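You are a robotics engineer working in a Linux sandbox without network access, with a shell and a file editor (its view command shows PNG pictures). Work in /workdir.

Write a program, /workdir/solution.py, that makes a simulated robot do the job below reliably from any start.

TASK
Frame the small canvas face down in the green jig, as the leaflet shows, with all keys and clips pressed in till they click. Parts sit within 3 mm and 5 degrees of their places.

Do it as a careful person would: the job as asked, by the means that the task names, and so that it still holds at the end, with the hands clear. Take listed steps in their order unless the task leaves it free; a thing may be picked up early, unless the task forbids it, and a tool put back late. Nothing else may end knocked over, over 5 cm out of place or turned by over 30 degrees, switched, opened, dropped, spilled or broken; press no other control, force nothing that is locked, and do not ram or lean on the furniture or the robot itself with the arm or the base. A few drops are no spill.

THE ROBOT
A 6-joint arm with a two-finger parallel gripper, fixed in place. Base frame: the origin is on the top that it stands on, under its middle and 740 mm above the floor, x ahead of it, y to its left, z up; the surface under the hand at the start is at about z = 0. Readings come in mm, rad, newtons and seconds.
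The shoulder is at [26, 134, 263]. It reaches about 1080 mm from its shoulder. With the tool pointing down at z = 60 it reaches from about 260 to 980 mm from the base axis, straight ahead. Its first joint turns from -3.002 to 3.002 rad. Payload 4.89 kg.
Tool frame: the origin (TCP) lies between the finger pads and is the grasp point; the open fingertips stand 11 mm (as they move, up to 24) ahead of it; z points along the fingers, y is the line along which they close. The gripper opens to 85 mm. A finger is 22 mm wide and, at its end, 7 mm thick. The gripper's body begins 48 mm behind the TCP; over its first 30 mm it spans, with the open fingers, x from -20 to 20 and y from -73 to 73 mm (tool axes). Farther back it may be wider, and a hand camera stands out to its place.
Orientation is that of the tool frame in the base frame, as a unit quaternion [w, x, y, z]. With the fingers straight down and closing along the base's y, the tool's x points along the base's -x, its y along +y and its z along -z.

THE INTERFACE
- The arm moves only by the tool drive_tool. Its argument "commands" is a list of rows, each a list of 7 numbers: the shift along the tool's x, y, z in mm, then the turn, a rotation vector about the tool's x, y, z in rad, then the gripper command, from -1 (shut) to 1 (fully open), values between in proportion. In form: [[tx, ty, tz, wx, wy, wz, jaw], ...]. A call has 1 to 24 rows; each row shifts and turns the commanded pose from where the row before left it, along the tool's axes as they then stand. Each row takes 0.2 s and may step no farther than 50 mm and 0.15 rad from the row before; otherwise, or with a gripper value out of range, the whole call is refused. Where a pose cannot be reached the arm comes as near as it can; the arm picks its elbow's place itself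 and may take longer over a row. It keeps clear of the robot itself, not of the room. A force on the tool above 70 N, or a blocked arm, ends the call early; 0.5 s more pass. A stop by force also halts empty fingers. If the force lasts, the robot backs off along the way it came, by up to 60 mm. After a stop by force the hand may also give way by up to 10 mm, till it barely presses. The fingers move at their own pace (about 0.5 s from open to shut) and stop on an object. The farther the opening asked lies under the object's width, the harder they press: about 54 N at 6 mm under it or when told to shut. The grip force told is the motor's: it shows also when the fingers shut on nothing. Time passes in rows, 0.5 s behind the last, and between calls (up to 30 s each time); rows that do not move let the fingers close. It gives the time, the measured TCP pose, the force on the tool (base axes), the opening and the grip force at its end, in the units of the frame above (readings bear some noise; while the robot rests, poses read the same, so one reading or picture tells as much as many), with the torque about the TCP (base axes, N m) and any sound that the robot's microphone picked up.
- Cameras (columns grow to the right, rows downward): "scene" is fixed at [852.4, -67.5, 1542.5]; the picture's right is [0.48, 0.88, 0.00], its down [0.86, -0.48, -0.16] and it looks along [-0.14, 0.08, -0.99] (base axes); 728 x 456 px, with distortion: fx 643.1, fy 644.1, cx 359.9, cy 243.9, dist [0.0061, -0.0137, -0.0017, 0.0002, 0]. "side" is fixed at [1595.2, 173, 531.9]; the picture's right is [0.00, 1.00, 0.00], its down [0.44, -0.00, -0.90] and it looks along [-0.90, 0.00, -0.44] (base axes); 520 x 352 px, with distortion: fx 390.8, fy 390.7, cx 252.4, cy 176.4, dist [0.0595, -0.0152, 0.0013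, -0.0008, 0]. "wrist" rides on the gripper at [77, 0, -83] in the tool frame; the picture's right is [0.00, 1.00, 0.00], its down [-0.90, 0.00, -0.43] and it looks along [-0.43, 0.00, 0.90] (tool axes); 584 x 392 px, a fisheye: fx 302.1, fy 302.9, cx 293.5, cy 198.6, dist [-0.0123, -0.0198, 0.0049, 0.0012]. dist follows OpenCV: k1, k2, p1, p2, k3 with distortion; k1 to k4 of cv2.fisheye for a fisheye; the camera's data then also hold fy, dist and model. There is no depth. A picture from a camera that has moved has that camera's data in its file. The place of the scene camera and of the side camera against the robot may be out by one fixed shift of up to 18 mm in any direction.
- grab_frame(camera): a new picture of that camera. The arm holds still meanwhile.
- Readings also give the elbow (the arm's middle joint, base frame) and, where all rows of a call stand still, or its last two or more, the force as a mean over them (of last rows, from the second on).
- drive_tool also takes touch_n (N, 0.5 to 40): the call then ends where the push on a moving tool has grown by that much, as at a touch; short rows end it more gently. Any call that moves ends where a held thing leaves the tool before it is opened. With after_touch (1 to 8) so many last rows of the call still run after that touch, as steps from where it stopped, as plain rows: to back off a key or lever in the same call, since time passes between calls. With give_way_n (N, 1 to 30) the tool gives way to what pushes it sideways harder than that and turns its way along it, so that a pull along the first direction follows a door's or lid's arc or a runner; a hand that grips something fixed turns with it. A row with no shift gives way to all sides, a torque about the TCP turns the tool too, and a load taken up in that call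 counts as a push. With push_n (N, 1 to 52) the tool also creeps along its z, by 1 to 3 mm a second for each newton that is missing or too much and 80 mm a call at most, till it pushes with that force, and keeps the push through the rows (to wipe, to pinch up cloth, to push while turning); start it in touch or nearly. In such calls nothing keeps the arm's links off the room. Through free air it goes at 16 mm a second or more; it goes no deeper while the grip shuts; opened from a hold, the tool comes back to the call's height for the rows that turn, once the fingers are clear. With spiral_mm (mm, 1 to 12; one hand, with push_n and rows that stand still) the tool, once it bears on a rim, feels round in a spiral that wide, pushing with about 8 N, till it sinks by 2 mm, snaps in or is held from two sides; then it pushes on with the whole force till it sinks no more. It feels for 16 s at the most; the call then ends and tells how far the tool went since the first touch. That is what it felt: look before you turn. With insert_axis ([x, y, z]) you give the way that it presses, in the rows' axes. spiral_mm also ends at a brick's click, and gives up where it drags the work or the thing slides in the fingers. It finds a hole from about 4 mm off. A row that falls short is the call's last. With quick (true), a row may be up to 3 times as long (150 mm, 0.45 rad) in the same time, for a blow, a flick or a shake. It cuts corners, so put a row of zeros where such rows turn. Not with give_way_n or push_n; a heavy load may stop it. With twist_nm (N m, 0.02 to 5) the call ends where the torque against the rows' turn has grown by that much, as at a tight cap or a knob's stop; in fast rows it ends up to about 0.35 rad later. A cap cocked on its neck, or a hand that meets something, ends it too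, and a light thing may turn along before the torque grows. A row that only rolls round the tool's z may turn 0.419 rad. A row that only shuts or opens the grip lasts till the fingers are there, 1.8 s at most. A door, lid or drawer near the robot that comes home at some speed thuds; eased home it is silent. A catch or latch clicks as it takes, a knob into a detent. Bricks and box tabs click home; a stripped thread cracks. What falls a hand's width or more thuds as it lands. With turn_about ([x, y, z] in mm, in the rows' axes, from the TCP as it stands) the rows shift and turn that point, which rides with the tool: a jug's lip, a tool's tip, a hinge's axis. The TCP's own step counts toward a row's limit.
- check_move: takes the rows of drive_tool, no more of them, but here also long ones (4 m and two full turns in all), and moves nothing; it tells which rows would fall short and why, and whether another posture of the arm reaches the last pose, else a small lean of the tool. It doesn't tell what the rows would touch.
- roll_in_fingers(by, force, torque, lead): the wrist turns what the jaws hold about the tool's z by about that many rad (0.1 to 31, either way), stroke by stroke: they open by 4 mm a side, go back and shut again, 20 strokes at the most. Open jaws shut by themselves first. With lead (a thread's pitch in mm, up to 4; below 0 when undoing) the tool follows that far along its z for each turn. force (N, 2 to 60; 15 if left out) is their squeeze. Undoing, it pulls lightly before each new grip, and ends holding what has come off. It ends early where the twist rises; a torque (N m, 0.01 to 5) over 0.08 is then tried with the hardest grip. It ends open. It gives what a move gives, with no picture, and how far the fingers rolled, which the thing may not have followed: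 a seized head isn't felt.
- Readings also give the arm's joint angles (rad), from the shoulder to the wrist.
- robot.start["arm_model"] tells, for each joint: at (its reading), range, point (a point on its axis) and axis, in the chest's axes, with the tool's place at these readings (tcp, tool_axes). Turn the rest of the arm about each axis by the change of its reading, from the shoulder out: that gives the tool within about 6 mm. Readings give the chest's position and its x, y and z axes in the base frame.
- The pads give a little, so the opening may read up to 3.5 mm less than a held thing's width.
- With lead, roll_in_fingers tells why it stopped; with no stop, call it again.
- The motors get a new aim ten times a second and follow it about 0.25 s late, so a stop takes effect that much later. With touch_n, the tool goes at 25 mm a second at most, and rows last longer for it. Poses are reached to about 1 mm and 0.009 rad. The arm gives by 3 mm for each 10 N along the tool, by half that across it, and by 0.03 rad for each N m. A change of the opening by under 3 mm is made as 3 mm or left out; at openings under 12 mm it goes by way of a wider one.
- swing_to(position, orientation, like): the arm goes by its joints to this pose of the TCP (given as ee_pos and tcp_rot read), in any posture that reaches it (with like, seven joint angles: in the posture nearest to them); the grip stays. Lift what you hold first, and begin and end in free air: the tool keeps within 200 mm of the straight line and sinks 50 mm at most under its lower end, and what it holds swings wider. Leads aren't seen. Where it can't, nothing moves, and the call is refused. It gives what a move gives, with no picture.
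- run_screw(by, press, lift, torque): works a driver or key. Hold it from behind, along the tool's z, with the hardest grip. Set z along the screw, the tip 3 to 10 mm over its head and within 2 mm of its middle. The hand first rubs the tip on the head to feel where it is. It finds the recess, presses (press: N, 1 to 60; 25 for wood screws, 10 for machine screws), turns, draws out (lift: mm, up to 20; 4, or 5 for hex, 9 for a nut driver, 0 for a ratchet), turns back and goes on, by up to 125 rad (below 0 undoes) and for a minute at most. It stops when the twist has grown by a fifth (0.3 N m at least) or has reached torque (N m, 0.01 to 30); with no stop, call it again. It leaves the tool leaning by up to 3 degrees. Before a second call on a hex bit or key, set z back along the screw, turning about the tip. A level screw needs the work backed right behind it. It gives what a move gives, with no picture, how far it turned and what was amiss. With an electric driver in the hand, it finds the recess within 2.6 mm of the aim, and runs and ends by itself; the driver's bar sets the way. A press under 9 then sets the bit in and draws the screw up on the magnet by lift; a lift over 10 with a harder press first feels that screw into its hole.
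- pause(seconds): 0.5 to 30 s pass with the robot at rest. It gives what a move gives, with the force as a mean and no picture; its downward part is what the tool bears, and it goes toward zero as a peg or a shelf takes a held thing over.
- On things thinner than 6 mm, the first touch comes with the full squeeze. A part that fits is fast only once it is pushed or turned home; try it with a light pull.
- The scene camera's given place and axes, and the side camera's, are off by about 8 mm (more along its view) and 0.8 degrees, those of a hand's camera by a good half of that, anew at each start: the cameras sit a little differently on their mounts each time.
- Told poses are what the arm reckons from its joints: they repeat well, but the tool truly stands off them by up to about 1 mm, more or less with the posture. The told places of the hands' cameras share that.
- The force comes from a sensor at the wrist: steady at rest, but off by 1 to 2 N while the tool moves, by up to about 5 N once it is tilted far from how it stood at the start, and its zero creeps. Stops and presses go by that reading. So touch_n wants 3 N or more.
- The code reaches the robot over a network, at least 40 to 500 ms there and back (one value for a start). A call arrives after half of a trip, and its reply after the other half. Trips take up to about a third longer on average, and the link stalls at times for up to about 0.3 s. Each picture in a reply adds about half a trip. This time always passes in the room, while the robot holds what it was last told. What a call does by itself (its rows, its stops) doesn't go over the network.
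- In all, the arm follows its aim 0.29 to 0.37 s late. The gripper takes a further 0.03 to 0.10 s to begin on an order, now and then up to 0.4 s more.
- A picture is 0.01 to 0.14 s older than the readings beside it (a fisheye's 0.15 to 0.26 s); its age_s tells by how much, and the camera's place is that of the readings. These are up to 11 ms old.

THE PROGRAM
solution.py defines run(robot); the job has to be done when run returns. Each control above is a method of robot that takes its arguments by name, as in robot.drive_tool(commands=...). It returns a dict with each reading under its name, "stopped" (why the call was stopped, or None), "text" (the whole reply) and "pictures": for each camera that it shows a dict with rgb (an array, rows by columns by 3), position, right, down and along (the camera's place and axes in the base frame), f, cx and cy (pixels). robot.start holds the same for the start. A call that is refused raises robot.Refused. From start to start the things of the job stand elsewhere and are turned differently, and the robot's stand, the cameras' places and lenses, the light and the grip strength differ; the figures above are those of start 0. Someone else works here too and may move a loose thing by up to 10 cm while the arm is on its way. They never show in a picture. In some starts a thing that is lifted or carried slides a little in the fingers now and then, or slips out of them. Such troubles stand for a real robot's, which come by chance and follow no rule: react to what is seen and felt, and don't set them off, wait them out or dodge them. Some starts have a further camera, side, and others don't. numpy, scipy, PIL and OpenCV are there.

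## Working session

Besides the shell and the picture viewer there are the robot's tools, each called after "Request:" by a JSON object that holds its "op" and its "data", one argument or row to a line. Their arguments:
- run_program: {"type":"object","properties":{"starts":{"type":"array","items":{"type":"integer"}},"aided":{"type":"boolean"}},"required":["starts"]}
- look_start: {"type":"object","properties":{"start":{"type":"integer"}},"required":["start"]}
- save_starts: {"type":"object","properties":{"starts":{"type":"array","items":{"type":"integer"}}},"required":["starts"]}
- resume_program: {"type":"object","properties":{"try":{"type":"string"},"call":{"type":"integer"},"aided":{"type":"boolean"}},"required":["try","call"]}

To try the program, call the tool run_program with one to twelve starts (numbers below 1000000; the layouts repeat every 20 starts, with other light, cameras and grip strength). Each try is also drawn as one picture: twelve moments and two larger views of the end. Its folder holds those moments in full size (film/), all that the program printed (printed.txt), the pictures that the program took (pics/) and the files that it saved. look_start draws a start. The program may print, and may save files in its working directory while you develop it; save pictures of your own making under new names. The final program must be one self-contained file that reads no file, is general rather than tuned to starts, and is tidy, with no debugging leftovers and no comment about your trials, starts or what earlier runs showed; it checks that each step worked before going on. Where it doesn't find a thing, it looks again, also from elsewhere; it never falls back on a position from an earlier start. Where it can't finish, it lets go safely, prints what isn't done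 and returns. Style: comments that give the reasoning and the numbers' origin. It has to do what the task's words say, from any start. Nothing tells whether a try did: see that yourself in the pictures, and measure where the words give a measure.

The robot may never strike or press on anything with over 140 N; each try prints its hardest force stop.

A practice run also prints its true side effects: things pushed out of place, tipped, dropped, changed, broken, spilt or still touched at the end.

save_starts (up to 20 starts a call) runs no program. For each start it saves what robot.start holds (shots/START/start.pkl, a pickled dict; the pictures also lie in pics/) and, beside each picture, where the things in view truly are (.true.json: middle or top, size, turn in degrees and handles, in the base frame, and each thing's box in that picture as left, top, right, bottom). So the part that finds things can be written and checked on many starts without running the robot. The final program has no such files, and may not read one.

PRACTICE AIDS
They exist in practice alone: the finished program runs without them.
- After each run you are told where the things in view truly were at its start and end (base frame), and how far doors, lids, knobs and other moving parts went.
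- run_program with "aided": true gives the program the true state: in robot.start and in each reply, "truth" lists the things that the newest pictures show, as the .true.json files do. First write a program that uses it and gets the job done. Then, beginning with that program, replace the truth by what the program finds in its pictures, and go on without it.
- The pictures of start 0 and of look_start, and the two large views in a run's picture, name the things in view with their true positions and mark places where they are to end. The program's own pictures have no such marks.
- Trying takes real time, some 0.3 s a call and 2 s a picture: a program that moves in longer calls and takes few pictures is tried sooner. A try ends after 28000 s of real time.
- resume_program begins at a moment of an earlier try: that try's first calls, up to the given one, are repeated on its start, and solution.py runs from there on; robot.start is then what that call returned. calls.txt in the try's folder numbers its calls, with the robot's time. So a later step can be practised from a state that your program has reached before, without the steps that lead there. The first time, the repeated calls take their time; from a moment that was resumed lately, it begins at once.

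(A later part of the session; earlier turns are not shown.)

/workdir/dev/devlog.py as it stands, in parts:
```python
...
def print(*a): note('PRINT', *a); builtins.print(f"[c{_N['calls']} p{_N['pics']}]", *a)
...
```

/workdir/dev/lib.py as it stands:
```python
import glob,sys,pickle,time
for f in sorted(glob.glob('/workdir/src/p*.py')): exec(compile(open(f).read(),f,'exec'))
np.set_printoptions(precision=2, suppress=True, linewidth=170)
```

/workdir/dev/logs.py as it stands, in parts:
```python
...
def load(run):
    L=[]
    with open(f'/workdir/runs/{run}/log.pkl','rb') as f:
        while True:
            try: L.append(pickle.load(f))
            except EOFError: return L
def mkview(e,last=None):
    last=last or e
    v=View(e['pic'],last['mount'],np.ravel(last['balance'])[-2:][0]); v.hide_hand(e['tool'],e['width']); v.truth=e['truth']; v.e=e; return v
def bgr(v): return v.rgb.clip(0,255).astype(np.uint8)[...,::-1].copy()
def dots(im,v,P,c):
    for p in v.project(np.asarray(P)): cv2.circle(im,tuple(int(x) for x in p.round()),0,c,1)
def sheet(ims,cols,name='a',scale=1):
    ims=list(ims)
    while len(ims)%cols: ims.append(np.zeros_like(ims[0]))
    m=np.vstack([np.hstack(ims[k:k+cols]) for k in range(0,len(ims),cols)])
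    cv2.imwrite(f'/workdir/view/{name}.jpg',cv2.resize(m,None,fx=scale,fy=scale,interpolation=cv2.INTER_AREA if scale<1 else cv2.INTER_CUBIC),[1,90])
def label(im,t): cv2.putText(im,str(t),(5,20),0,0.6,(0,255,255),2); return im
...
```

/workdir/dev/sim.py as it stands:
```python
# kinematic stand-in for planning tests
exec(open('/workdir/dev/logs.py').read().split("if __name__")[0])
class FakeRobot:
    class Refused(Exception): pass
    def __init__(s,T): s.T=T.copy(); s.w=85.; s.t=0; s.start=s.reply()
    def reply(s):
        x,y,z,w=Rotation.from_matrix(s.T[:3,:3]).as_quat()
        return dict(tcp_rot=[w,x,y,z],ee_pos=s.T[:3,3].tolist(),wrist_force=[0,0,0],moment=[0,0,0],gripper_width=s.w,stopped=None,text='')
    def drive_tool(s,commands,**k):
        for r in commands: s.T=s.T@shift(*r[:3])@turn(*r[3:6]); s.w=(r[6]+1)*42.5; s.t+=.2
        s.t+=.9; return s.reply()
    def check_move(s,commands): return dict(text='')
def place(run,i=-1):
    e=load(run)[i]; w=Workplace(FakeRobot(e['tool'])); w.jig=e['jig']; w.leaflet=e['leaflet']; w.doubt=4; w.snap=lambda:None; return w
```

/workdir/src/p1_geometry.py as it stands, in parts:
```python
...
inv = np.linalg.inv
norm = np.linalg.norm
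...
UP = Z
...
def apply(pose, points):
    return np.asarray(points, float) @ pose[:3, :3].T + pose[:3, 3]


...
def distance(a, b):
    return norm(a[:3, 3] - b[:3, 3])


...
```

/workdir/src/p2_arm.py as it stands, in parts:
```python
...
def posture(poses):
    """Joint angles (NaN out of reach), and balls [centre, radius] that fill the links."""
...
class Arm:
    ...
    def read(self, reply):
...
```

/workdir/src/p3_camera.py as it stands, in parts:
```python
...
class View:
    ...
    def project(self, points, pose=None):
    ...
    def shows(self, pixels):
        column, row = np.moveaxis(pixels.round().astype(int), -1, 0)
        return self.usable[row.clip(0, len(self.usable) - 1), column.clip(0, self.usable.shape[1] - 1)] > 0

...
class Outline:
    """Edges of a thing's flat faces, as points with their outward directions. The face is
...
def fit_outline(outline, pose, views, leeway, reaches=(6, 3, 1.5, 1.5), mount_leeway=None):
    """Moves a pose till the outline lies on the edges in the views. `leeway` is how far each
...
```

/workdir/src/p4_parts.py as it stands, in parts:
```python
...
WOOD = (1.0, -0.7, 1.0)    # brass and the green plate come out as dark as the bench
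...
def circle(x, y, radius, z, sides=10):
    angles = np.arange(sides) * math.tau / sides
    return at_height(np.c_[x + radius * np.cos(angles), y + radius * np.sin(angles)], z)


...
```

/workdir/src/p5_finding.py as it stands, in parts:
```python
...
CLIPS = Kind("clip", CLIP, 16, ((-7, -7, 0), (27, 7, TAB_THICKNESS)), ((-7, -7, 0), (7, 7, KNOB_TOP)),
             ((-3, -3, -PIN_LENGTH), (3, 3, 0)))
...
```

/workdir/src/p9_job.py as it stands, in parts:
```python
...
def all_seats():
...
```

```bash
cd /workdir; cat /tmp/x.py; cat dev/devlog.py; cat /tmp/sub.py; cat dev/build.sh; ls runs | tail -20
```

```text
def restore(robot, run, call):
    L = []
    with open(f'/workdir/runs/{run}/log.pkl', 'rb') as fh:
        while True:
            try: L.append(pickle.load(fh))
            except EOFError: break
    e = [x for x in L if x['call'] <= call][-1]
    f = Framer(_Robot(robot)); KIND = {k.name: k for k in COUNT}
    f.jig, f.leaflet, f.mount, f.gain, f.frame, f.leaflet_home, f.doubt = e['jig'], e['leaflet'], e['mount'], e['balance'], e['frame'], e['home'], 4.0
    for name, pose, placed, match in e['things']:
        t = Thing(KIND[name], pose, match, None); t.placed = placed; f.things.append(t)
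        if placed:
            seat = min((s for s in f.seats if s.kind is t.kind), key=lambda s: distance(f.jig @ s.pose, pose)); seat.part, seat.done = t, True
    if e['held']:
        f.arm.opening = 0.0; f.grasp = e['held'][1]; f.held_width = f.arm.width; f.release = 26
        f.held = Thing(KIND[e['held'][0]], np.eye(4), 1, None); f.held.pose = f.source = f.held_pose
    return f
def run(robot):
    f = restore(robot, '019_start12', 551); arm = f.arm
    arm.nudge(40 * UP)
    for pitch, roll in [(90, 0), (82, 0), (75, 0), (65, 0), (55, 0), (80, 25), (80, -25), (80, 50), (80, -50), (65, 45), (80, 80)]:
        best = []
        for x, y, yaw in ((0, 125, 90), (155, 0, 0), (-155, 0, 180), (0, -125, -90), (155, 60, 0), (155, -60, 0), (80, 125, 90), (80, -125, -90), (-80, -125, -90), (145, 115, 40), (145, -115, -40)):
            for sgn in (1, -1):
                T = f.jig @ level((x, y, 0), rad(yaw)) @ shift(45, 0, 0) @ hand_pose((0, 0, 0), 0 if sgn > 0 else math.pi, rad(pitch) * sgn) @ turn(z=rad(roll))
                if T[2, 0] < 0: continue
                B = hand_balls(14); P = apply(T, B[:, :3]); low = (P[:, 2] - B[:, 3])[B[:, 2] < -45].min()
                T = raised(T, 36 - low)
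                J = posture(T[None])[0][0]
                if f.room([raised(T, 35), raised(T, 14)], 14, f.boxes()).min() > 0: best.append((min(J[4], math.pi - J[4]), T))
        if not best: print(pitch, roll, 'none'); continue
        T = max(best, key=lambda b: b[0])[1]
        try:
            f.travel(raised(T, 35)); arm.settle(raised(T, 35)); arm.rest(3); F0, M0 = arm.force, arm.moment
            hit = arm.nudge(-42 * UP, 2, touch_n=5); arm.nudge(-1.5 * UP, 1); arm.rest(3); F, M = arm.force - F0, (arm.moment - M0) * 1000
            h = 36 - arm.pose[2, 3]
            r = np.array([(h * F[0] - M[1]) / F[2], (M[0] + h * F[1]) / F[2], h])
            print(pitch, roll, hit, f"support {-h:.1f} model {T[2, 3] - 36:.1f} F", F, 'contact', (r @ arm.pose[:3, :3]).round())
            arm.nudge(30 * UP, 10)
        except Failed as e: print(pitch, roll, e); arm.nudge(30 * UP, 10)


import pickle, time, inspect as _inspect, functools, builtins
np.set_printoptions(precision=2, suppress=True, linewidth=200)
_T = open('trace.txt', 'w'); _N = dict(pics=0, calls=0, t=0.0, depth=0)
def note(*a): builtins.print(f"{_N['calls']:4d} {_N['t']:6.0f} p{_N['pics']:<3d}" + ' ' * _N['depth'], *a, file=_T, flush=True)
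def print(*a): note('PRINT', *a); builtins.print(f"[c{_N['calls']} p{_N['pics']}]", *a)
class _Robot:
    def __init__(s, r): s.r = r; s.start = r.start; s.Refused = r.Refused
    def __getattr__(s, name):
        def call(**k):
            o = getattr(s.r, name)(**k); _N['calls'] += 1; _N['t'] = o.get('time_s', _N['t'])
            if name == 'drive_tool' and (o.get('stopped') or o.get('heard')):
                note('  >', o.get('heard') or '', (o.get('stopped') or '')[:75], np.array(o['ee_pos']), np.array(o['wrist_force']))
            if name == 'check_move' and 'short' in o['text']: note('  > check', o['text'][:150])
            return o
        return call
def snap(self):
    self.arm.rest(1)
    o = self.robot.grab_frame(camera="wrist"); pic = o["pictures"]["wrist"]
    view = View(pic, self.mount, self.gain); view.hide_hand(self.arm.pose, self.arm.width)
    view.truth = self.truth = o.get('truth'); view.index = _N['pics']; _N['pics'] += 1
    with open('log.pkl', 'ab') as f:
        pickle.dump(dict(pic=pic, tool=self.arm.pose, width=self.arm.width, mount=self.mount, balance=self.gain, truth=view.truth, jig=self.jig, leaflet=self.leaflet,
            by='<'.join(s.function for s in _inspect.stack(0)[1:9] if s.function != 'traced'), held=self.held and (self.held.kind.name, self.grasp), call=_N['calls'],
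            frame=getattr(self, 'frame', None), home=self.leaflet_home, things=[(t.kind.name, t.pose, t.placed, t.match) for t in self.things]), f)
    return view
Workplace.snap = snap
def _d(self, x):
    if isinstance(x, Thing): return f"<{x.kind.name} {apply(inv(self.jig), x.point).round()} m{x.match:.2f} f{x.failures}>"
    if isinstance(x, Seat): return f"<seat {x.kind.name} {x.pose[:2, 3].round()}>"
    if isinstance(x, Grasp): return f"<g o{x.opening} w{x.worth:.2f}>"
    if isinstance(x, np.ndarray) and x.shape == (4, 4): return f"{apply(inv(self.jig), x[:3, 3]).round(1)}/{math.degrees(yaw_of(inv(self.jig) @ x)):.1f}"
    if isinstance(x, (bool, float, np.bool_, str)): return str(x)[:6]
    if isinstance(x, tuple): return ' '.join(_d(self, y) for y in x)
    return ''
def trace(name):
    f = getattr(Framer, name)
    def traced(self, *a, **k):
        note(name, *[_d(self, x) for x in a]); _N['depth'] += 1
        try: r = f(self, *a, **k)
        finally: _N['depth'] -= 1
        if name in ('lay_moulding', 'sink', 'close_on', 'press'): note(' =', _d(self, r), _d(self, self.held_pose) if self.held else '', 'F', self.arm.force, 'M', self.arm.moment, 'w', self.arm.width)
        return r
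    setattr(Framer, name, traced)
for _n in 'fill take close_on set_down set_aside make_way shift_leaflet slide_leaflet recover lay_moulding sink press turn_clip search_near drag'.split():
    if hasattr(Framer, _n): trace(_n)
_fo, _fs, _th, _ch = fit_outline, fit_solid, tab_heading, Handler.bring
def _diff(a, b): d = inv(a) @ b; return np.r_[d[:3, 3], np.degrees(turn_between(np.eye(4), d))].round(1)
def fit_outline(o, pose, *a, **k):
    r = _fo(o, pose, *a, **k); by = _inspect.stack(0)[1].function
    if by not in ('find_large', 'find_jig'): note(' fit', by, f"{r[1]:.2f}", _diff(pose, r[0]))
    return r
def fit_solid(o, pose, *a, **k):
    r = _fs(o, pose, *a, **k); by = _inspect.stack(0)[1].function
    if by not in ('search_solid', '<listcomp>'): note(' fit', by, f"{r[1]:.2f}", _diff(pose, r[0]))
    return r
def tab_heading(view, hole):
    r = _th(view, hole); note(' tab', f"{math.degrees(r[0]):.1f} {r[1]:.2f}", [(t['centre'], t['yaw'] + 90, t['tilt']) for t in view.truth or [] if t['name'] == 'canvas clip' and norm(t['centre'] - hole) < 30]); return r
def bring(self, pose):
    _ch(self, pose); p = apply(self.held_pose, self.held.kind.middle)
    if 'truth' not in self.robot.start: return
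    if self.held.kind.small: self.snap()
    for t in self.truth or []:
        if norm(t['centre'] - p) < 20: note(' held: truth - est', (t['centre'] - p).round(1), 'yaw', t['yaw'], round(math.degrees(yaw_of(self.held_pose)), 1), 'tilt', t['tilt'])
Handler.bring = bring
_run = run
def run(robot):
    t = time.time(); c = time.process_time(); _run(_Robot(robot)); print(f"robot {_N['t']:.0f} s, real {time.time() - t:.0f} s, cpu {time.process_time() - c:.0f} s")
def sub(path, old, new, count=1):
    import glob
    path=glob.glob(f'/workdir/src/{path}_*.py')[0] if len(path)<=3 else path
    s=open(path).read()
    assert old in s, (path, old)
    open(path,'w').write(s.replace(old,new) if count==0 else s.replace(old,new,count))
def between(path, a, b, new):
    import glob
    path=glob.glob(f'/workdir/src/{path}_*.py')[0] if len(path)<=3 else path
    s=open(path).read(); i=s.index(a); j=s.index(b,i+1) if b else len(s)
    open(path,'w').write(s[:i]+new+s[j:])
#!/bin/bash
cd /workdir; if [ "$1" = final ]; then cat src/p*.py > solution.py; else cat src/p*.py dev/devlog.py $1 > solution.py; fi; python3 -m py_compile solution.py && echo built
016_start16
016_start17
016_start18
016_start19
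016_start8
016_start9
017_start10
017_start19
018_start1
019_start0
019_start12
019_start7
020_start12
021_start12
022_start12
023_start12
024_start12
025_start12
026_start12
027_start12
```

```bash
cd /workdir; cat dev/plan.py; cat dev/logs.py; cat dev/crops.py; cat dev/det.py
```

```text
# the whole job with made-up senses: tests planning and travel only
exec(open('dev/sim.py').read())
from multiprocessing import Pool
import traceback, io, contextlib
LAY=pickle.load(open('dev/layouts.pkl','rb')); KIND={k.name:k for k in COUNT}
class Dry(Framer):
    def set_up(s): s.leaflet_home=s.leaflet; s.survey(RIGHT_SIDE)
    def snap(s): return object()
    def update(s,view,kinds=None,focus=None):
        if focus: focus.view=view
    def bring(s,pose): s.travel(pose@s.grasp)
    def feel_hold(s): pass
    def take(s,part,grasp):
        s.arm.grip(grasp.opening); s.travel(raised(part.pose@grasp.tool,s.hover_height(part,grasp))); s.close_on(part,grasp)
        z=s.arm.pose[2,2]; print(f" [{part.kind.name[:2]} {'R' if not grasp.width else ''}{grasp.worth:.2f} {math.degrees(math.acos(min(1,-z))):.0f}",end='')
    def close_on(s,part,grasp):
        s.robot.stop=grasp.width or 15
        try: super().close_on(part,grasp)
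        finally: s.robot.stop=0
    def set_down(s,goal): print(' aside',apply(inv(s.jig),s.held.pose[:3,3])[:2].round(),apply(inv(s.jig),goal[:3,3])[:2].round(),end=''); super().set_down(goal)
    def set_key(s,goal): s.bring(raised(goal,32)); return s.sink(goal,11,.5,4,10)
    def check_frame(s,seat=None): s.arm.grip(85); s.look(apply(s.jig,(0,0,36)),310); s.frame=s.jig
    def check_canvas(s,seat): s.arm.grip(85); s.look(apply(s.jig,(0,0,36)),300)
    def press(s,top): super().press(top); return True,0
    def press_clip(s,seat):
        place=s.place_of(seat); s.look(place[:3,3],150); h=yaw_of(seat.part.pose)
        if norm(turn_between(level(UP,h),place))>.05: print(' turn',end=''); s.turn_clip(seat,h); s.look(place[:3,3],150)
        seat.part.pose=place; s.press(place[:3,3]+12*UP)
    def locate_leaflet(s):
        s.arm.grip(85); s.look(apply(s.leaflet@BOARD,(60,130,0)),330,slant=.7,toward=s.leaflet[:3,1])
    def slide_leaflet(s,stops):
        print(' LEAF',[(apply(inv(s.jig),p[:3,3])[:2].round().tolist(),round(math.degrees(yaw_of(inv(s.jig)@p)))) for p in [s.leaflet]+stops],end='')
        s.robot.leaf=True
        try: super().slide_leaflet(stops)
        finally: s.robot.leaf=False
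class R2(FakeRobot):
    stop=0; leaf=False; calls=0
    def drive_tool(s,commands,**k):
        for r in commands:
            if norm(r[:3])>50 or norm(r[3:6])>.15: raise s.Refused(str(r))
        super().drive_tool(commands); s.w=max(s.w,s.stop or 3*s.leaf); s.calls+=1
        h=getattr(s,'f',None)
        if h and h.held and s.w<h.release-.1: s.w=s.hw
        else: s.hw=s.w
        return s.reply()
def one(n):
    l=LAY[n]; r=R2(l['tool']); f=Dry(r); r.f=f; f.jig=l['jig']; f.leaflet=l['leaflet']; f.doubt=4
    f.things=[Thing(KIND[k],p,.95,None) for k,p in l['things']]
    out=io.StringIO(); t=time.time()
    with contextlib.redirect_stdout(out):
        try: f.assemble(); f.withdraw()
        except Failed as e:
            print('FAILED',e); pickle.dump(dict(things=[(t.kind.name,t.pose,t.placed) for t in f.things],leaflet=f.leaflet,aim=f.arm.aim),open(f'/tmp/fail{n}.pkl','wb'))
        except Exception: print(traceback.format_exc()[-900:])
    return f"== {n} cpu {time.time()-t:.0f} robot {r.t:.0f} calls {r.calls}:"+out.getvalue()
TRIES=2
if __name__=='__main__':
    cv2.setNumThreads(1)
    with Pool(2) as p:
        for x in p.imap(one,eval(sys.argv[1]) if len(sys.argv)>1 else list(LAY)): print(x[:1500],flush=True)
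exec(open('/workdir/dev/lib.py').read())
import os
def load(run):
    L=[]
    with open(f'/workdir/runs/{run}/log.pkl','rb') as f:
        while True:
            try: L.append(pickle.load(f))
            except EOFError: return L
def mkview(e,last=None):
    last=last or e
    v=View(e['pic'],last['mount'],np.ravel(last['balance'])[-2:][0]); v.hide_hand(e['tool'],e['width']); v.truth=e['truth']; v.e=e; return v
def bgr(v): return v.rgb.clip(0,255).astype(np.uint8)[...,::-1].copy()
def dots(im,v,P,c):
    for p in v.project(np.asarray(P)): cv2.circle(im,tuple(int(x) for x in p.round()),0,c,1)
def sheet(ims,cols,name='a',scale=1):
    ims=list(ims)
    while len(ims)%cols: ims.append(np.zeros_like(ims[0]))
    m=np.vstack([np.hstack(ims[k:k+cols]) for k in range(0,len(ims),cols)])
    cv2.imwrite(f'/workdir/view/{name}.jpg',cv2.resize(m,None,fx=scale,fy=scale,interpolation=cv2.INTER_AREA if scale<1 else cv2.INTER_CUBIC),[1,90])
def label(im,t): cv2.putText(im,str(t),(5,20),0,0.6,(0,255,255),2); return im
if __name__=='__main__' and len(sys.argv)>1 and sys.argv[0].endswith('logs.py'):
    L=load(sys.argv[1]); idx=eval(sys.argv[2]) if len(sys.argv)>2 else range(len(L))
    sheet([label(bgr(mkview(L[i])),f"{i} {L[i]['by'][:40]}") for i in idx],int(sys.argv[3]) if len(sys.argv)>3 else 4,scale=float(sys.argv[4]) if len(sys.argv)>4 else .7)
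# python3 dev/crops.py RUN "[idx]" [name]: crops round true small parts (or listed things) nearest the view's middle
exec(open('dev/sim.py').read())
L=load(sys.argv[1]); ims=[]
for i in eval(sys.argv[2]):
    e=L[i]; v=mkview(e); im=bgr(v)
    P=np.array(eval(sys.argv[3]),float) if len(sys.argv)>3 else min((np.array(t['centre']) for t in e['truth'] if t['name'] in('canvas clip','dovetail key')),key=lambda p:norm(v.project(p)-v.project(apply(e['tool'],HAND_CAMERA+175*SIGHT))))
    nxt=L[min(i+1,len(L)-1)]['things']
    for n,pose,pl,m in nxt:
        if n in('clip','key') and not pl:
            k=CLIPS if n=='clip' else KEYS
            if norm(pose[:3,3]-P)<50: dots(im,v,apply(pose,k.look.corners)[::2],(255,0,255))
    n=int(2*45*v.scale(P)); ims.append(label(cv2.resize(cv2.getRectSubPix(im,(n,n),tuple(map(float,v.project(P)))),(250,250),interpolation=cv2.INTER_CUBIC),f"{i} {e['by'][:14]}"))
    print(i,e['by'][:40],[(t['centre'],t['yaw'],t['tilt']) for t in e['truth'] or [] if norm(t['centre']-P)<25 and t['name'] in('canvas clip','dovetail key')],[(n,apply(p,(CLIPS if n=='clip' else KEYS).middle).round().tolist(),p[2,:3].round(1).tolist(),round(m,2)) for n,p,pl,m in nxt if n in('clip','key') and not pl and norm(p[:3,3]-P)<50])
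sheet(ims,6)
exec(open('dev/sim.py').read())
from multiprocessing import Pool
RUN={s:f'01{5+(s>7)}_start{s}' for s in range(20) if s!=11}
NAME={'long frame moulding':LONG,'short frame moulding':SHORT,'small canvas':PICTURE,'dovetail key':KEYS,'canvas clip':CLIPS,'clip holder':RACK}
def one(s):
    L=load(RUN[s]); w=place(RUN[s]); last=L[-1]; out=[]; ims=[]; t0=time.time()
    T={}
    for e in L:
        for t in e['truth']:
            if t['name'] in NAME and not any(norm(np.subtract(t['centre'],k))<15 for k in T): T[tuple(t['centre'])]=t
    for e in L:
        if not e['by'].startswith('look<run'): continue
        v=mkview(e,last); w.update(v,[LONG,SHORT,RACK,PICTURE,KEYS,CLIPS]); im=bgr(v)
        for th in w.things:
            if th.view is v: dots(im,v,apply(th.pose,th.kind.look.corners if th.kind.small else th.kind.look.points),(255,0,255))
        ims.append(label(im,s))
    sheet(ims,2,f'det{s}')
    used=set(); errs=[]
    for th in w.things:
        c=[k for k,t in T.items() if NAME[t['name']] is th.kind and norm(np.subtract(k[:2],th.point[:2]))<14]
        if c: used.add(c[0]); (th.match<.9) and errs.append(f"{th.kind.name[0]}{th.match:.2f}/{norm(np.subtract(c[0][:2],th.point[:2])):.0f}"+('' if th.kind is not KEYS or th.pose[2,2]>.9 else '!')+('' if th.kind is not CLIPS or abs(th.pose[2,1])>.95 else '!'))
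        else: th.match>.75 and out.append(f"FALSE {th.kind.name} {th.match:.2f} {apply(inv(w.jig),th.point).round()}")
        if hasattr(th,'colour'): open('/tmp/col.txt','a').write(f"{th.kind.name} {bool(c)} {th.match:.2f} {th.colour[0]} {th.colour[1]} {th.colour[2]}\n")
    out+=[f"MISS {t['name']} {apply(inv(w.jig),k).round()}" for k,t in T.items() if k not in used]
    return f"{s} ({time.time()-t0:.0f}s) "+' '.join(errs)+' | '+'; '.join(out)
if __name__=='__main__':
    cv2.setNumThreads(1)
    with Pool(2) as p: print('\n'.join(p.map(one,eval(sys.argv[1]) if len(sys.argv)>1 else list(RUN))))
```

```bash
cd /workdir; for r in 020 021 022 023 024 025 026 027; do echo == $r; ls runs/${r}_start12 | tr '\n' ' '; head -c 2500 runs/${r}_start12/printed.txt; done; ls /tmp/*.py
```

```text
== 020
calls.txt film film.png log.pkl pics printed.txt solution.py trace.txt [c0 p0] tool z [-0.25  0.93 -0.26] tool x [-0.07  0.25  0.97] a in jig [0.97 0.26 0.  ]
[c80 p4] -2.1,-2.1,9.0 | -1.2,-1.2,8.8 | -1.5,-1.2,8.6 | -1.5,-0.1,8.2 | -1.6, 0.4,8.9 | -2.2, 1.1,8.5 | -2.1, 1.1,8.3
[c129 p4] -1.4,-1.2,8.5 | -0.9,-1.2,8.7 | -1.5,-0.7,8.3 | -1.5,-0.1,8.7 | -1.6, 1.2,8.6 | -0.8, 1.0,9.0 | -1.2, 0.9,8.0
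[c178 p4] -0.6,-1.8,7.6 | -1.5,-1.2,7.6 | -1.3,-0.3,7.9 | -0.3, 0.3,8.6 | -1.6, 0.8,7.8 | -1.2, 0.1,7.9 | -0.7, 1.6,8.5
[c227 p4]  0.2,-1.2,8.6 |  0.2,-0.9,8.0 | -0.3,-0.3,9.4 | -0.5, 0.7,7.8 | -1.2,-0.5,8.0 | -0.5, 1.5,8.5 |  0.6, 0.7,8.7
[c276 p4] -0.8,-1.0,8.2 |  0.5,-1.0,8.4 | -0.4, 0.1,8.5 | -0.4,-0.0,8.5 | -0.3, 0.2,8.3 |  0.5, 0.5,7.7 | -0.2, 0.5,7.9
[c325 p4] -0.2,-1.3,8.1 | -0.1,-0.8,8.1 |  1.4,-0.8,8.3 |  0.2,-0.0,9.5 |  0.2, 0.2,8.2 | -0.2, 1.1,8.2 | -0.2, 1.3,8.3
[c374 p4]  0.9,-1.4,8.1 |  1.5,-0.8,8.5 |  1.5,-0.1,10.0 |  1.6,-0.0,9.7 |  1.5, 0.2,8.6 |  1.1, 0.6,9.1 |  0.8, 1.2,8.4
== 021
calls.txt film film.png log.pkl pics printed.txt solution.py trace.txt [c12 p0] 15 0 0 -1.6,-0.5, 0.3 F -0  0  5 |  1.5, 0.2,-2.6 F -0 -0  0 |  2.1,-0.5,-3.2 F -0 -1  1 |  1.1,-0.7,-3.1 F -0 -2  2* | -0.0,-0.4,-3.0 F -1 -1  3* w 14.0
[c15 p1]     [([248.0, 404.0, 56.0], -72.0, 2)] [247.9 403.5  56.4]
[c27 p1] 15 0 1 -1.9, 1.7, 0.5 F -0  1  7 |  0.9, 0.3,-0.7 F -3 -3  4 |  1.3, 0.5,-2.7 F -3 -4  1 |  0.5, 0.1,-2.4 F -2 -3  5* |  0.8, 0.3,-2.5 F  4 -5 10* w 14.0
[c30 p2]     [([246.0, 404.0, 57.0], -69.0, 2)] [246.6 402.4  57.6]
[c42 p2] 15 0 -1 -2.2,-0.7, 0.3 F  0  0  5 |  0.3,-0.2,-0.4 F -3  2  7 |  1.3,-0.4,-2.6 F -2  0  1 | -0.2,-1.2,-2.3 F  3 -1  5* | -0.1,-0.8,-2.3 F  4 -1 16* w 14.0
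[c45 p3]     [([248.0, 404.0, 57.0], -66.0, 6)] [249.  402.2  56.8]
Traceback (most recent call last):
  File "solution.py", line 2294, in run
    arm.move(at(-2, 5, tilt) @ f.grasp, 10, 0.1); f.poise(at(-2, 4, tilt)); arm.rest(3); F0 = arm.force
    ~~~~~~~~^^^^^^^^^^^^^^^^^^^^^^^^^^^^^^^^^^^^
  File "solution.py", line 283, in move
    return self.follow(line(self.aim, pose, step, angle), **guard)
           ~~~~~~~~~~~^^^^^^^^^^^^^^^^^^^^^^^^^^^^^^^^^^^^^^^^^^^^
  File "solution.py", line 279, in follow
    raise Failed(self.stopped.split(".")[0] or "the arm fell short")
<run_path>.Failed: the arm fell short
== 022
calls.txt film film.png log.pkl pics printed.txt solution.py trace.txt [c7 p0] pos F0 [3.34 0.79 3.65]
[c12 p1] (1.5, -1.5, 15)  1.4,-0.0,-1.6 t15.1 F -0.4  0.3  0.1 M0.03  [(-75.0, 17)]
[c16 p2] (1.5, -2, 10)  1.7,-0.3,-2.3 t10.0 F  0.1  0.0  0.0 M0.05  [(-75.0, 12)]
[c20 p3] (1.5, -2.5, 6)  1.6,-0.3,-3.0 t6.0 F  0.2 -0.5  0.9 M0.16  [(-75.0, 8)]
[c24 p4] (1, -3, 3)  0.9, 0.1,-3.5 t3.2 F  1.3 -1.4  0.9 M0.17  [(-75.0, 5)]
[c28 p5] (0.5, -3.5, 0) -1.4,-1.1,-2.5 t1.5 F  2.7 -1.2  9.4 M1.10  [(-73.0, 3)]
[c32 p6] (0.5, -4.5, 0) -0.4,-1.2,-3.0 t2.2 F  1.6 -0.6 15.2 M0.67  [(-63.0, 7)]
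Traceback (most recent call last):
  File "solution.py", line 2303, in run
    arm.follow(line(arm.aim, f.trim @ at(*p) @ f.grasp, 1.0, 0.03)); tell(p)
                                                                     ~~~~^^^
  File "solution.py", line 2297, in tell
    arm.rest(2); d = apply(f.held_pose, -PIN_LENGTH * UP) - hole; F = arm.force - F0; f.snap()
    ~~~~~~~~^^^
  File "solution.py", line 289, in rest
    self.follow([self.aim] * rows)
    ~~~~~~~~~~~^^^^^^^^^^^^^^^^^^^
  File "solution.py", line 279, in follow
    raise Failed(self.stopped.split(".")[0] or "the arm fell short")
<run_path>.Failed: stopped in row 1: the force on the tool passed its limit at 70 N (the readings are from after the stop); the commanded pose is now the measured one
== 023
calls.txt film film.png pics printed.txt solution.py trace.txt Traceback (most recent call last):
  File "<frozen runpy>", line 203, in _run_module_as_main
  File "<frozen runpy>", line 88, in _run_code
  File "solution.py", line 2294, in run
    arm.rezero(); arm.move(at(0, 6, 0) @ f.grasp, 10, 0.1); f.poise(at(0, 6, 0)); arm.rest(3); F0 = arm.force; M0 = arm.moment
                                                            ~~~~~~~^^^^^^^^^^^^^
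  File "solution.py", line 1628, in poise
    self.arm.settle(pose @ self.grasp)
    ~~~~~~~~~~~~~~~^^^^^^^^^^^^^^^^^^^
  File "solution.py", line 304, in settle
    self.move(moved(turn(*gain * twist) @ self.aim, self.aim[:3, 3] + gain * miss), step, 0.06)
    ~~~~~~~~~^^^^^^^^^^^^^^^^^^^^^^^^^^^^^^^^^^^^^^^^^^^^^^^^^^^^^^^^^^^^^^^^^^^^^^^^^^^^^^^^^^
  File "solution.py", line 283, in move
    return self.follow(line(self.aim, pose, step, angle), **guard)
           ~~~~~~~~~~~^^^^^^^^^^^^^^^^^^^^^^^^^^^^^^^^^^^^^^^^^^^^
  File "solution.py", line 279, in follow
    raise Failed(self.stopped.split(".")[0] or "the arm fell short")
<run_path>.Failed: the arm fell short
== 024
calls.txt film film.png pics printed.txt solution.py trace.txt [c7 p0] F0 [4.41 1.27 4.14] [-0.62  0.03  0.6 ]
[c9 p0] 14 -0.5,27.0,13.7 t0.1 F -0.2 -0.5  0.2 M0.03 0.05  [0.06 0.77 0.   2.75 2.86 0.34 0.89] low 74 room -99
[c11 p0] 12 -0.6,27.1,11.4 t0.1 F  0.1 -0.0  0.5 M0.01 0.07  [0.06 0.79 0.   2.75 2.88 0.34 0.89] low 72 room -99
[c13 p0] 10  0.3,27.1, 9.3 t0.2 F  0.2 -0.3  0.7 M0.01 0.08  [0.06 0.8  0.   2.75 2.9  0.34 0.9 ] low 70 room -99
[c15 p0] 8  0.5,27.2, 8.3 t0.1 F -0.5 -0.2  0.5 M0.01 0.06  [0.06 0.81 0.   2.75 2.9  0.34 0.9 ] low 69 room -99
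[c17 p0] 6  0.5,27.2, 8.3 t0.1 F -0.5 -0.2  0.5 M0.01 0.07  [0.06 0.81 0.   2.75 2.9  0.34 0.9 ] low 69 room -99
[c19 p0] 4  0.5,27.2, 8.3 t0.1 F -0.5 -0.2  0.5 M-0.00 0.06  [0.06 0.81 0.   2.75 2.9  0.34 0.9 ] low 69 room -99
[c21 p0] 2  0.5,27.2, 8.3 t0.1 F -0.5 -0.3  0.5 M0.02 0.06  [0.06 0.81 0.   2.75 2.9  0.34 0.9 ] low 69 room -99
[c23 p0] 0  0.5,27.2, 8.3 t0.1 F -0.5 -0.3  0.5 M0.01 0.06  [0.06 0.81 0.   2.75 2.9  0.34 0.9 ] low 69 room -99
[c25 p0] -2  0.5,27.2, 8.3 t0.1 F -0.5 -0.3  0.5 M0.02 0.04  [0.06 0.81 0.   2.75 2.9  0.34 0.9 ] low 69 room -99
[c26 p0] time_s: 714.9
ee_pos: [218.1, 373.1, 73.5]
tcp_rot: [-0.485, 0.483, 0.63, 0.366]
wrist_force: [4.7, 0.9, 4.5]
moment: [-0.67, 0.02, 0.63]
gripper_width: 14.0
gripper_force: 53.3
joint angles: [0.063, 0.808, 0.0, 2.747, 2.902, 0.335, 0.897]
elbow: [365.8, 26.1, 557.1]
joints allow a turn about the tool's z of: [2.094, 0.0]
chest position: [0.0, -0.1, 263.1]
chest axes: [[1.0, 0.0, 0.0], [0.0, 1.0, 0.0], [0.0, 0.0, 1.0]]
stops so far: 1, the hardest at 70 N
[c34 p0] F0 [4.66 1.46 4.39] [-0.66  0.04  0.62]
[c36 p0] 14  1.8, 0.8,14.4 t0.0 F  0.3  0.5 -0.0 M-0.03 0.04  [0.09 0.77 0.   2.69 2.89 0.31 0.97] low 75 room 28
[c38 p0] 12  1.7, 0.7,12.0 t0.0 F -0.0  0.4  0.2 M-0.01 0.08  [0.09 0.78 0.   2.69 2.9  0.31 0.97] low 72 room 28
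[c40 p0] 10  1.6, 0.7, 9.9 t0.0 F -0.0  0.7  0.0 M-0.04 -0.02  [0.09 0.79 0.   2.69 2.91 0.31 0.97] low 70 room 28
[c42 p0] 8  1.7, 0.6, 7.6 t0.0 F  0.2  0.6 -0.3 M-0.03 -0.03  [0.08 0.8  0.   2.69 2.92 0.31 0.97] low 68 room 28
[c44 p0] 6  1.9, 0.9, 5.2 t0.0 F  0.4  0.6  0.4 M-0.02 0.11  [0.08 0.81 0.   2.69 2.92 0.31 0.97] low 65 room 28
[c46 p0] 4  1.5, 0.8, 3.4 t0.0 F -0.3  0.3  0.2 M-0.00 0.02  [0.08 0.82 0.   2.68 2.93 0.31 0.97] low 64 room 29
[c48 p0] 2  1.9, 0.7, 1.0 t0.0 F -0.1  0.3  0.2 M-0.01 0.04  [0.09 0.84 0.   2.68 2.94 0.31 0.97] low 61 room 11
[c50 p0] 0  1.6, 0.9,-0.4 t0.3 F -0.3  0.2  2.2 M0.02 0.01  [0.09 0.84 0.   2.68 2.96 0.32 0.99] low 61 room 11
[c52 == 025
calls.txt film film.png log.pkl pics printed.txt solution.py trace.txt [c11 p1] 0 0 3.5 5 -1.3, 0.1,-0.1 F  1  0 -0 M-0.0 |  0.3, 0.0,-1.5 F -3 -1  2 M0.1 |  0.7,-0.1,-3.5 F  0 -1  0 M0.2 [([248.0, 404.0, 38.0], -67.0, 0)]
[c13 p1] ['-1.3, 0.1,-0.1 F  1  0 -0 M-0.0', ' 0.3, 0.0,-1.5 F -3 -1  2 M0.1', ' 0.7,-0.1,-3.5 F  0 -1  0 M0.2'] the arm fell short
== 026
calls.txt film film.png log.pkl pics printed.txt solution.py trace.txt [c14 p1] 0 0 3.5 5 -1.0, 0.7,-0.0 F -0 -1  3 M-0.1 |  1.2, 0.6,-0.8 F -2 -0  7 M-0.0 |  1.5, 0.3,-3.9 F  1 -4  0 M0.2 [([248.0, 403.0, 38.0], -70.0, 0)]
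[c16 p1] -3.5 3 [' 0.2, 0.1,-4.3 F  0 -2  0 M0.1'] [243.4 382.7  61.9] [-0.04  0.09  0.27] [1.38 0.8  0.44] [-0.13 -0.03  0.27] [[0.11 0.85 2.68 3.08 0.35 1.09]]
[c18 p1] -3.5 1.5 ['-0.3,-0.3,-3.2 F  2 -1  4 M0.4'] [243.9 381.6  62.6] [-0.18 -0.1   0.09] [0.3  2.35 4.29] [-0.39 -0.09  0.1 ] [[0.09 0.85 2.68 3.03 0.34 1.04]]
[c20 p1] -3.5 0 ['-1.0,-0.7,-2.0 F  5 -1 10 M0.9'] [244.5 380.8  63.6] [-1.17 -0.34 -0.15] [-0.24  5.28  9.77] [-0.86 -0.14  0.07] [[0.09 0.85 2.68 3.01 0.33 1.02]]
[c22 p1] -5 0 ['-2.1,-0.7,-2.7 F  6 -1 13 M1.1'] [244.8 379.8  63. ] [-1.48 -0.22 -0.23] [-0.75  6.08 12.67] [-1.1  -0.12  0.05] [[0.09 0.85 2.68 3.01 0.34 1.03]]
[c24 p1] -6.5 0 ['-2.0,-0.6,-3.9 F  6 -0 16 M1.4'] [244.6 380.1  62. ] [-1.87 -0.35 -0.39] [-1.21  6.35 15.68] [-1.42 -0.16 -0.01] [[0.09 0.86 2.69 3.05 0.34 1.05]]
[c26 p1] -8 0 ['-2.8,-0.8,-4.7 F 10 -0 20 M1.8'] [245.  379.6  61.3] [-2.32 -0.41 -0.4 ] [-2.1   9.54 19.7 ] [-1.77 -0.2   0.03] [[0.09 0.86 2.69 3.06 0.35 1.06]]
[c26 p1] [[  0.     1.     0.     0.  ]
 [  0.26   0.     0.97 -20.  ]
 [  0.97   0.    -0.26  19.23]
 [  0.     0.     0.     1.  ]] [[ -0.07   0.97  -0.24 245.  ]
 [  0.29   0.25   0.92 379.6 ]
 [  0.95  -0.    -0.3   61.3 ]
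 [  0.     0.     0.     1.  ]]
== 027
calls.txt film film.png pics printed.txt solution.py trace.txt [c7 p0] 90 0 True support 51.9 model 54.0 F [-0.86  0.72  5.62] contact [ -53.  -11. -100.]
[c19 p0] 82 0 True support 40.4 model 35.6 F [-0.88  1.79  4.55] contact [-40. -20.   5.]
[c31 p0] 75 0 True support 28.6 model 19.1 F [-1.33  1.89  5.17] contact [ -95.    4. -236.]
[c43 p0] 65 0 True support 12.5 model -3.2 F [-2.07  0.88  5.9 ] contact [-40.  -7. -53.]
[c54 p0] 55 0 stopped in row 15: the arm was blocked (forearm on something outside); the commanded pose is now the measured one
[c67 p0] 80 25 True support 38.7 model 27.6 F [-1.52  2.31  6.3 ] contact [-43.  -1.   4.]
[c79 p0] 80 -25 True support 39.0 model 27.6 F [-1.4   1.78  4.95] contact [-35. -43. -57.]
[c91 p0] 80 50 True support 43.0 model 41.2 F [-0.96 -0.47  4.86] contact [-12.  65. -72.]
[c103 p0] 80 -50 True support 43.4 model 41.2 F [-1.15 -0.01  4.7 ] contact [ -8. -69. -74.]
[c115 p0] 65 45 True support 21.1 model 22.9 F [-1.36 -0.2   4.24] contact [-22.  26. -23.]
[c127 p0] 80 80 True support 51.8 model 50.0 F [-0.74 -0.06  4.25] contact [-11.  66. -76.]
/tmp/d.py
/tmp/d1.py
/tmp/d2.py
/tmp/d3.py
/tmp/d4.py
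/tmp/d5.py
/tmp/d6.py
/tmp/d7.py
/tmp/d8.py
/tmp/e1.py
/tmp/e2.py
/tmp/e3.py
/tmp/e4.py
/tmp/e5.py
/tmp/sub.py
/tmp/x.py
/tmp/x1.py
/tmp/x2.py
```

```bash
cd /workdir; for r in 021 026; do echo == $r; awk '/^def restore/{f=1} f' runs/${r}_start12/solution.py | tail -n +19; done; cat dev/sim.py; cat dev/lib.py
```

```text
== 021
    f = restore(robot, '019_start12', 551); arm = f.arm
    seat = next(s for s in f.seats if not s.done)
    goal = min(f.goals(seat), key=lambda g: norm(turn_between(g, f.held_pose)))
    a = (goal @ f.grasp)[:3, 2] * [1, 1, 0]; a /= norm(a); b = np.cross(UP, a)
    hole = goal[:3, 3] - 1.5 * UP
    for tilt, da, db in [(15, 0, 0), (15, 0, 1), (15, 0, -1), (15, 1, 0.5), (15, -1, -0.5), (15, 0, 1.5), (15, 0, -1.5), (22, 0, 0), (22, 0, 1), (22, 0, -1), (22, 0, 1.5), (22, 0, -1.5)]:
        def at(along, up, t):
            return shift(*hole + (along + da) * a + db * b + up * UP) @ turn(*rad(t) * b) @ moved(goal, np.zeros(3)) @ shift(z=PIN_LENGTH)
        arm.move(at(-2, 5, tilt) @ f.grasp, 10, 0.1); f.poise(at(-2, 4, tilt)); arm.rest(3); F0 = arm.force
        out = []
        def tell():
            d = apply(f.held_pose, -PIN_LENGTH * UP) - hole; F = arm.force - F0
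            out.append(f"{d @ a:4.1f},{d @ b:4.1f},{d[2]:4.1f} F{F @ a:3.0f}{F @ b:3.0f}{F[2]:3.0f}{'*' if arm.stopped else ''}")
        f.guide(at(-2, -0.5, tilt), 1.5); tell()
        for p in ((2, -1.5, tilt), (2, -2.5, tilt / 2), (1, -3.5, 0), (0, -7, 0)):
            t = arm.follow(line(arm.aim, f.trim @ at(*p) @ f.grasp, 1.0, 0.03), touch_n=14); tell()
            if t and apply(f.held_pose, -PIN_LENGTH * UP)[2] - hole[2] > -0.7: break
        print(tilt, da, db, ' | '.join(out), 'w', arm.width)
        arm.nudge(13 * UP, 4); f.snap(); print('   ', [(t['centre'], t['yaw'], t['tilt']) for t in f.truth if t['name'] == 'canvas clip' and t['centre'][2] > 30], apply(f.held_pose, CLIPS.middle).round(1))
== 026
    f = restore(robot, '019_start12', 551); arm = f.arm
    seat = next(s for s in f.seats if not s.done)
    goal = min(f.goals(seat), key=lambda g: norm(turn_between(g, f.held_pose)))
    a = (goal @ f.grasp)[:3, 2] * [1, 1, 0]; a /= norm(a); b = np.cross(UP, a)
    hole = goal[:3, 3] - 1.5 * UP + 1.5 * a
    def at(along, side, up, t):
        return shift(*hole + along * a + side * b + up * UP) @ turn(*rad(t) * b) @ moved(goal, np.zeros(3)) @ shift(z=PIN_LENGTH)
    for da, db, depth, end in [(0, 0, 3.5, 5), (0, 0.8, 3.5, 5), (0, -0.8, 4.5, 4), (0.8, 0.5, 5.5, 3), (-0.8, -0.5, 5.5, 3), (0, 1.2, 4.5, 4), (0, -1.2, 4.5, 4), (0, 0, 7, 2)]:
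      try:
        arm.rezero(); arm.move(at(da - 1.5, db, 5, 15) @ f.grasp, 10, 0.1); f.poise(at(da - 1.5, db, 3, 15)); arm.rest(3); F0 = arm.force; M0 = arm.moment
        out = []
        def tell():
            d = apply(f.held_pose, -PIN_LENGTH * UP) - hole; F = arm.force - F0
            out.append(f"{d @ a:4.1f},{d @ b:4.1f},{d[2]:4.1f} F{F @ a:3.0f}{F @ b:3.0f}{F[2]:3.0f} M{(arm.moment - M0) @ b:.1f}"); return d
        f.guide(at(da - 1.5, db, -0.3, 15), 1.5); tell()
        f.guide(at(da + 1.5, db, -2, 15), 1); d = tell()
        here = arm.aim
        f.trim = shift(*0.8 * ((d @ a - da - 1.5) * a + (d @ b - db) * b)) @ f.trim
        arm.follow(line(arm.aim, f.trim @ at(da + 1.5, db, -depth, end) @ f.grasp, 1.0, 0.03)); tell()
        arm.grip(26); arm.rest(3); f.snap()
        print(da, db, depth, end, ' | '.join(out), [(t['centre'], t['yaw'], t['tilt']) for t in f.truth if t['name'] == 'canvas clip' and t['centre'][2] > 30])
        for up, t in [(-3.5, 3), (-3.5, 1.5), (-3.5, 0), (-5, 0), (-6.5, 0), (-8, 0)]:
            arm.follow(line(arm.aim, at(0, 0, up, t) @ f.grasp, 1.0, 0.03)); arm.rest(2); out = []; tell(); print(up, t, out, arm.pose[:3, 3], np.degrees(turn_between(arm.aim, arm.pose)), arm.force - F0, arm.moment - M0, posture(arm.pose[None])[0])
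        print(f.grasp, arm.pose)
        break
      except Failed as e: print(out, e); break
# kinematic stand-in for planning tests
exec(open('/workdir/dev/logs.py').read().split("if __name__")[0])
class FakeRobot:
    class Refused(Exception): pass
    def __init__(s,T): s.T=T.copy(); s.w=85.; s.t=0; s.start=s.reply()
    def reply(s):
        x,y,z,w=Rotation.from_matrix(s.T[:3,:3]).as_quat()
        return dict(tcp_rot=[w,x,y,z],ee_pos=s.T[:3,3].tolist(),wrist_force=[0,0,0],moment=[0,0,0],gripper_width=s.w,stopped=None,text='')
    def drive_tool(s,commands,**k):
        for r in commands: s.T=s.T@shift(*r[:3])@turn(*r[3:6]); s.w=(r[6]+1)*42.5; s.t+=.2
        s.t+=.9; return s.reply()
    def check_move(s,commands): return dict(text='')
def place(run,i=-1):
    e=load(run)[i]; w=Workplace(FakeRobot(e['tool'])); w.jig=e['jig']; w.leaflet=e['leaflet']; w.doubt=4; w.snap=lambda:None; return w
import glob,sys,pickle,time
for f in sorted(glob.glob('/workdir/src/p*.py')): exec(compile(open(f).read(),f,'exec'))
np.set_printoptions(precision=2, suppress=True, linewidth=170)
```

View /workdir/start0/pics/000_scene.png

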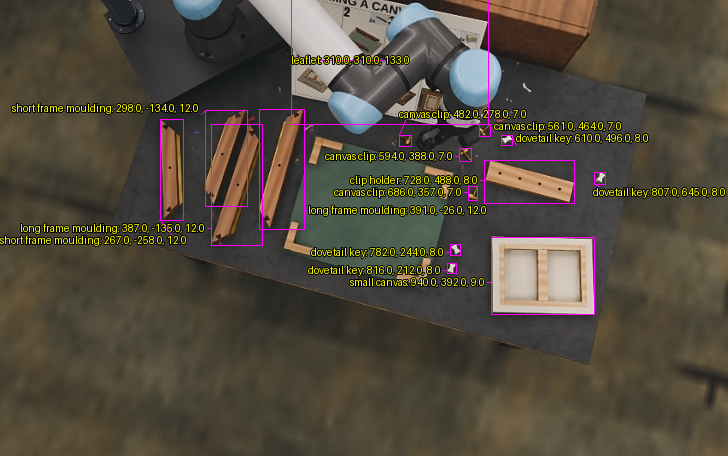

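```bash
cd /workdir; export OMP_NUM_THREADS=1 OPENBLAS_NUM_THREADS=1; cat > /tmp/h1.py <<'EOF'
exec(open('dev/sim.py').read())
HOLE = Outline(WOOD, [], [circle(0, 0, 3.3, 0, 16)])
ims=[]
for run in ['017_start10','017_start19','019_start0','019_start7','019_start12']:
    L=load(run)
    for i,e in enumerate(L):
        if 'stand_clip' in e['by'] and e['held']:
            v=mkview(e); held=e['tool']@inv(e['held'][1])
            seat=min((e['frame']@s.pose for s in all_seats() if s.kind is CLIPS),key=lambda p:distance(p,held))
            p,share,_=fit_outline(HOLE,seat,[v],(1.5,1.5,0,0,0,0),(2.5,2,1.5))
            a=e['tool'][:3,2]*[1,1,0]; a/=norm(a); b=np.cross(UP,a); d=p[:3,3]-seat[:3,3]
            print(run,i,f"tool {math.degrees(math.acos(-e['tool'][2,2])):.0f} j5 {posture(e['tool'][None])[0][0,4]:.2f} share {share:.2f} a {d@a:.1f} b {d@b:.1f}", v.shows(v.project(apply(seat,HOLE.points))).mean())
            im=bgr(v); im[v.usable==0]=(im[v.usable==0]*.6).astype(np.uint8); dots(im,v,apply(p,HOLE.points)[::2],(255,0,255))
            ims.append(label(cv2.resize(cv2.getRectSubPix(im,(110,110),tuple(map(float,v.project(seat[:3,3]+10*UP)))),(220,220),interpolation=cv2.INTER_CUBIC),i))
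sheet(ims[:28],7)
EOF
python3 /tmp/h1.py
```

```text
017_start10 60 tool 75 j5 0.32 share 1.00 a -0.8 b 0.7 1.0
017_start10 65 tool 75 j5 1.82 share 1.00 a -0.6 b 0.3 1.0
017_start10 73 tool 75 j5 2.38 share 1.00 a -0.5 b 0.2 1.0
017_start19 135 tool 75 j5 0.32 share 1.00 a -0.3 b 0.1 1.0
017_start19 140 tool 75 j5 1.82 share 1.00 a -0.9 b 0.5 1.0
017_start19 145 tool 75 j5 2.38 share 1.00 a -1.0 b 0.4 1.0
017_start19 154 tool 75 j5 0.95 share 1.00 a -0.9 b -0.2 1.0
019_start0 74 tool 75 j5 0.68 share 1.00 a 0.3 b 0.7 1.0
019_start0 79 tool 75 j5 2.04 share 1.00 a 0.3 b 0.1 1.0
019_start0 84 tool 75 j5 2.79 share 1.00 a 0.0 b 0.2 1.0
019_start0 92 tool 75 j5 1.27 share 1.00 a 0.4 b 0.2 1.0
019_start0 96 tool 75 j5 1.27 share 1.00 a -0.1 b 1.0 1.0
019_start7 65 tool 75 j5 0.77 share 1.00 a 0.5 b -0.4 1.0
019_start7 71 tool 75 j5 2.07 share 1.00 a -0.7 b -0.5 1.0
019_start7 77 tool 75 j5 2.08 share 1.00 a -0.5 b -1.5 1.0
019_start7 82 tool 75 j5 2.80 share 1.00 a -0.8 b 0.0 1.0
019_start12 73 tool 75 j5 0.32 share 1.00 a 0.6 b 0.6 1.0
019_start12 74 tool 75 j5 0.32 share 1.00 a 0.7 b 0.3 1.0
019_start12 81 tool 75 j5 0.32 share 1.00 a 1.1 b 0.9 1.0
019_start12 92 tool 75 j5 2.07 share 1.00 a -0.8 b 0.3 1.0
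019_start12 98 tool 75 j5 2.80 share 1.00 a -0.3 b 0.4 1.0
019_start12 107 tool 75 j5 1.35 share 1.00 a 0.2 b -0.2 1.0
019_start12 108 tool 74 j5 1.35 share 1.00 a 0.1 b -1.5 1.0
```

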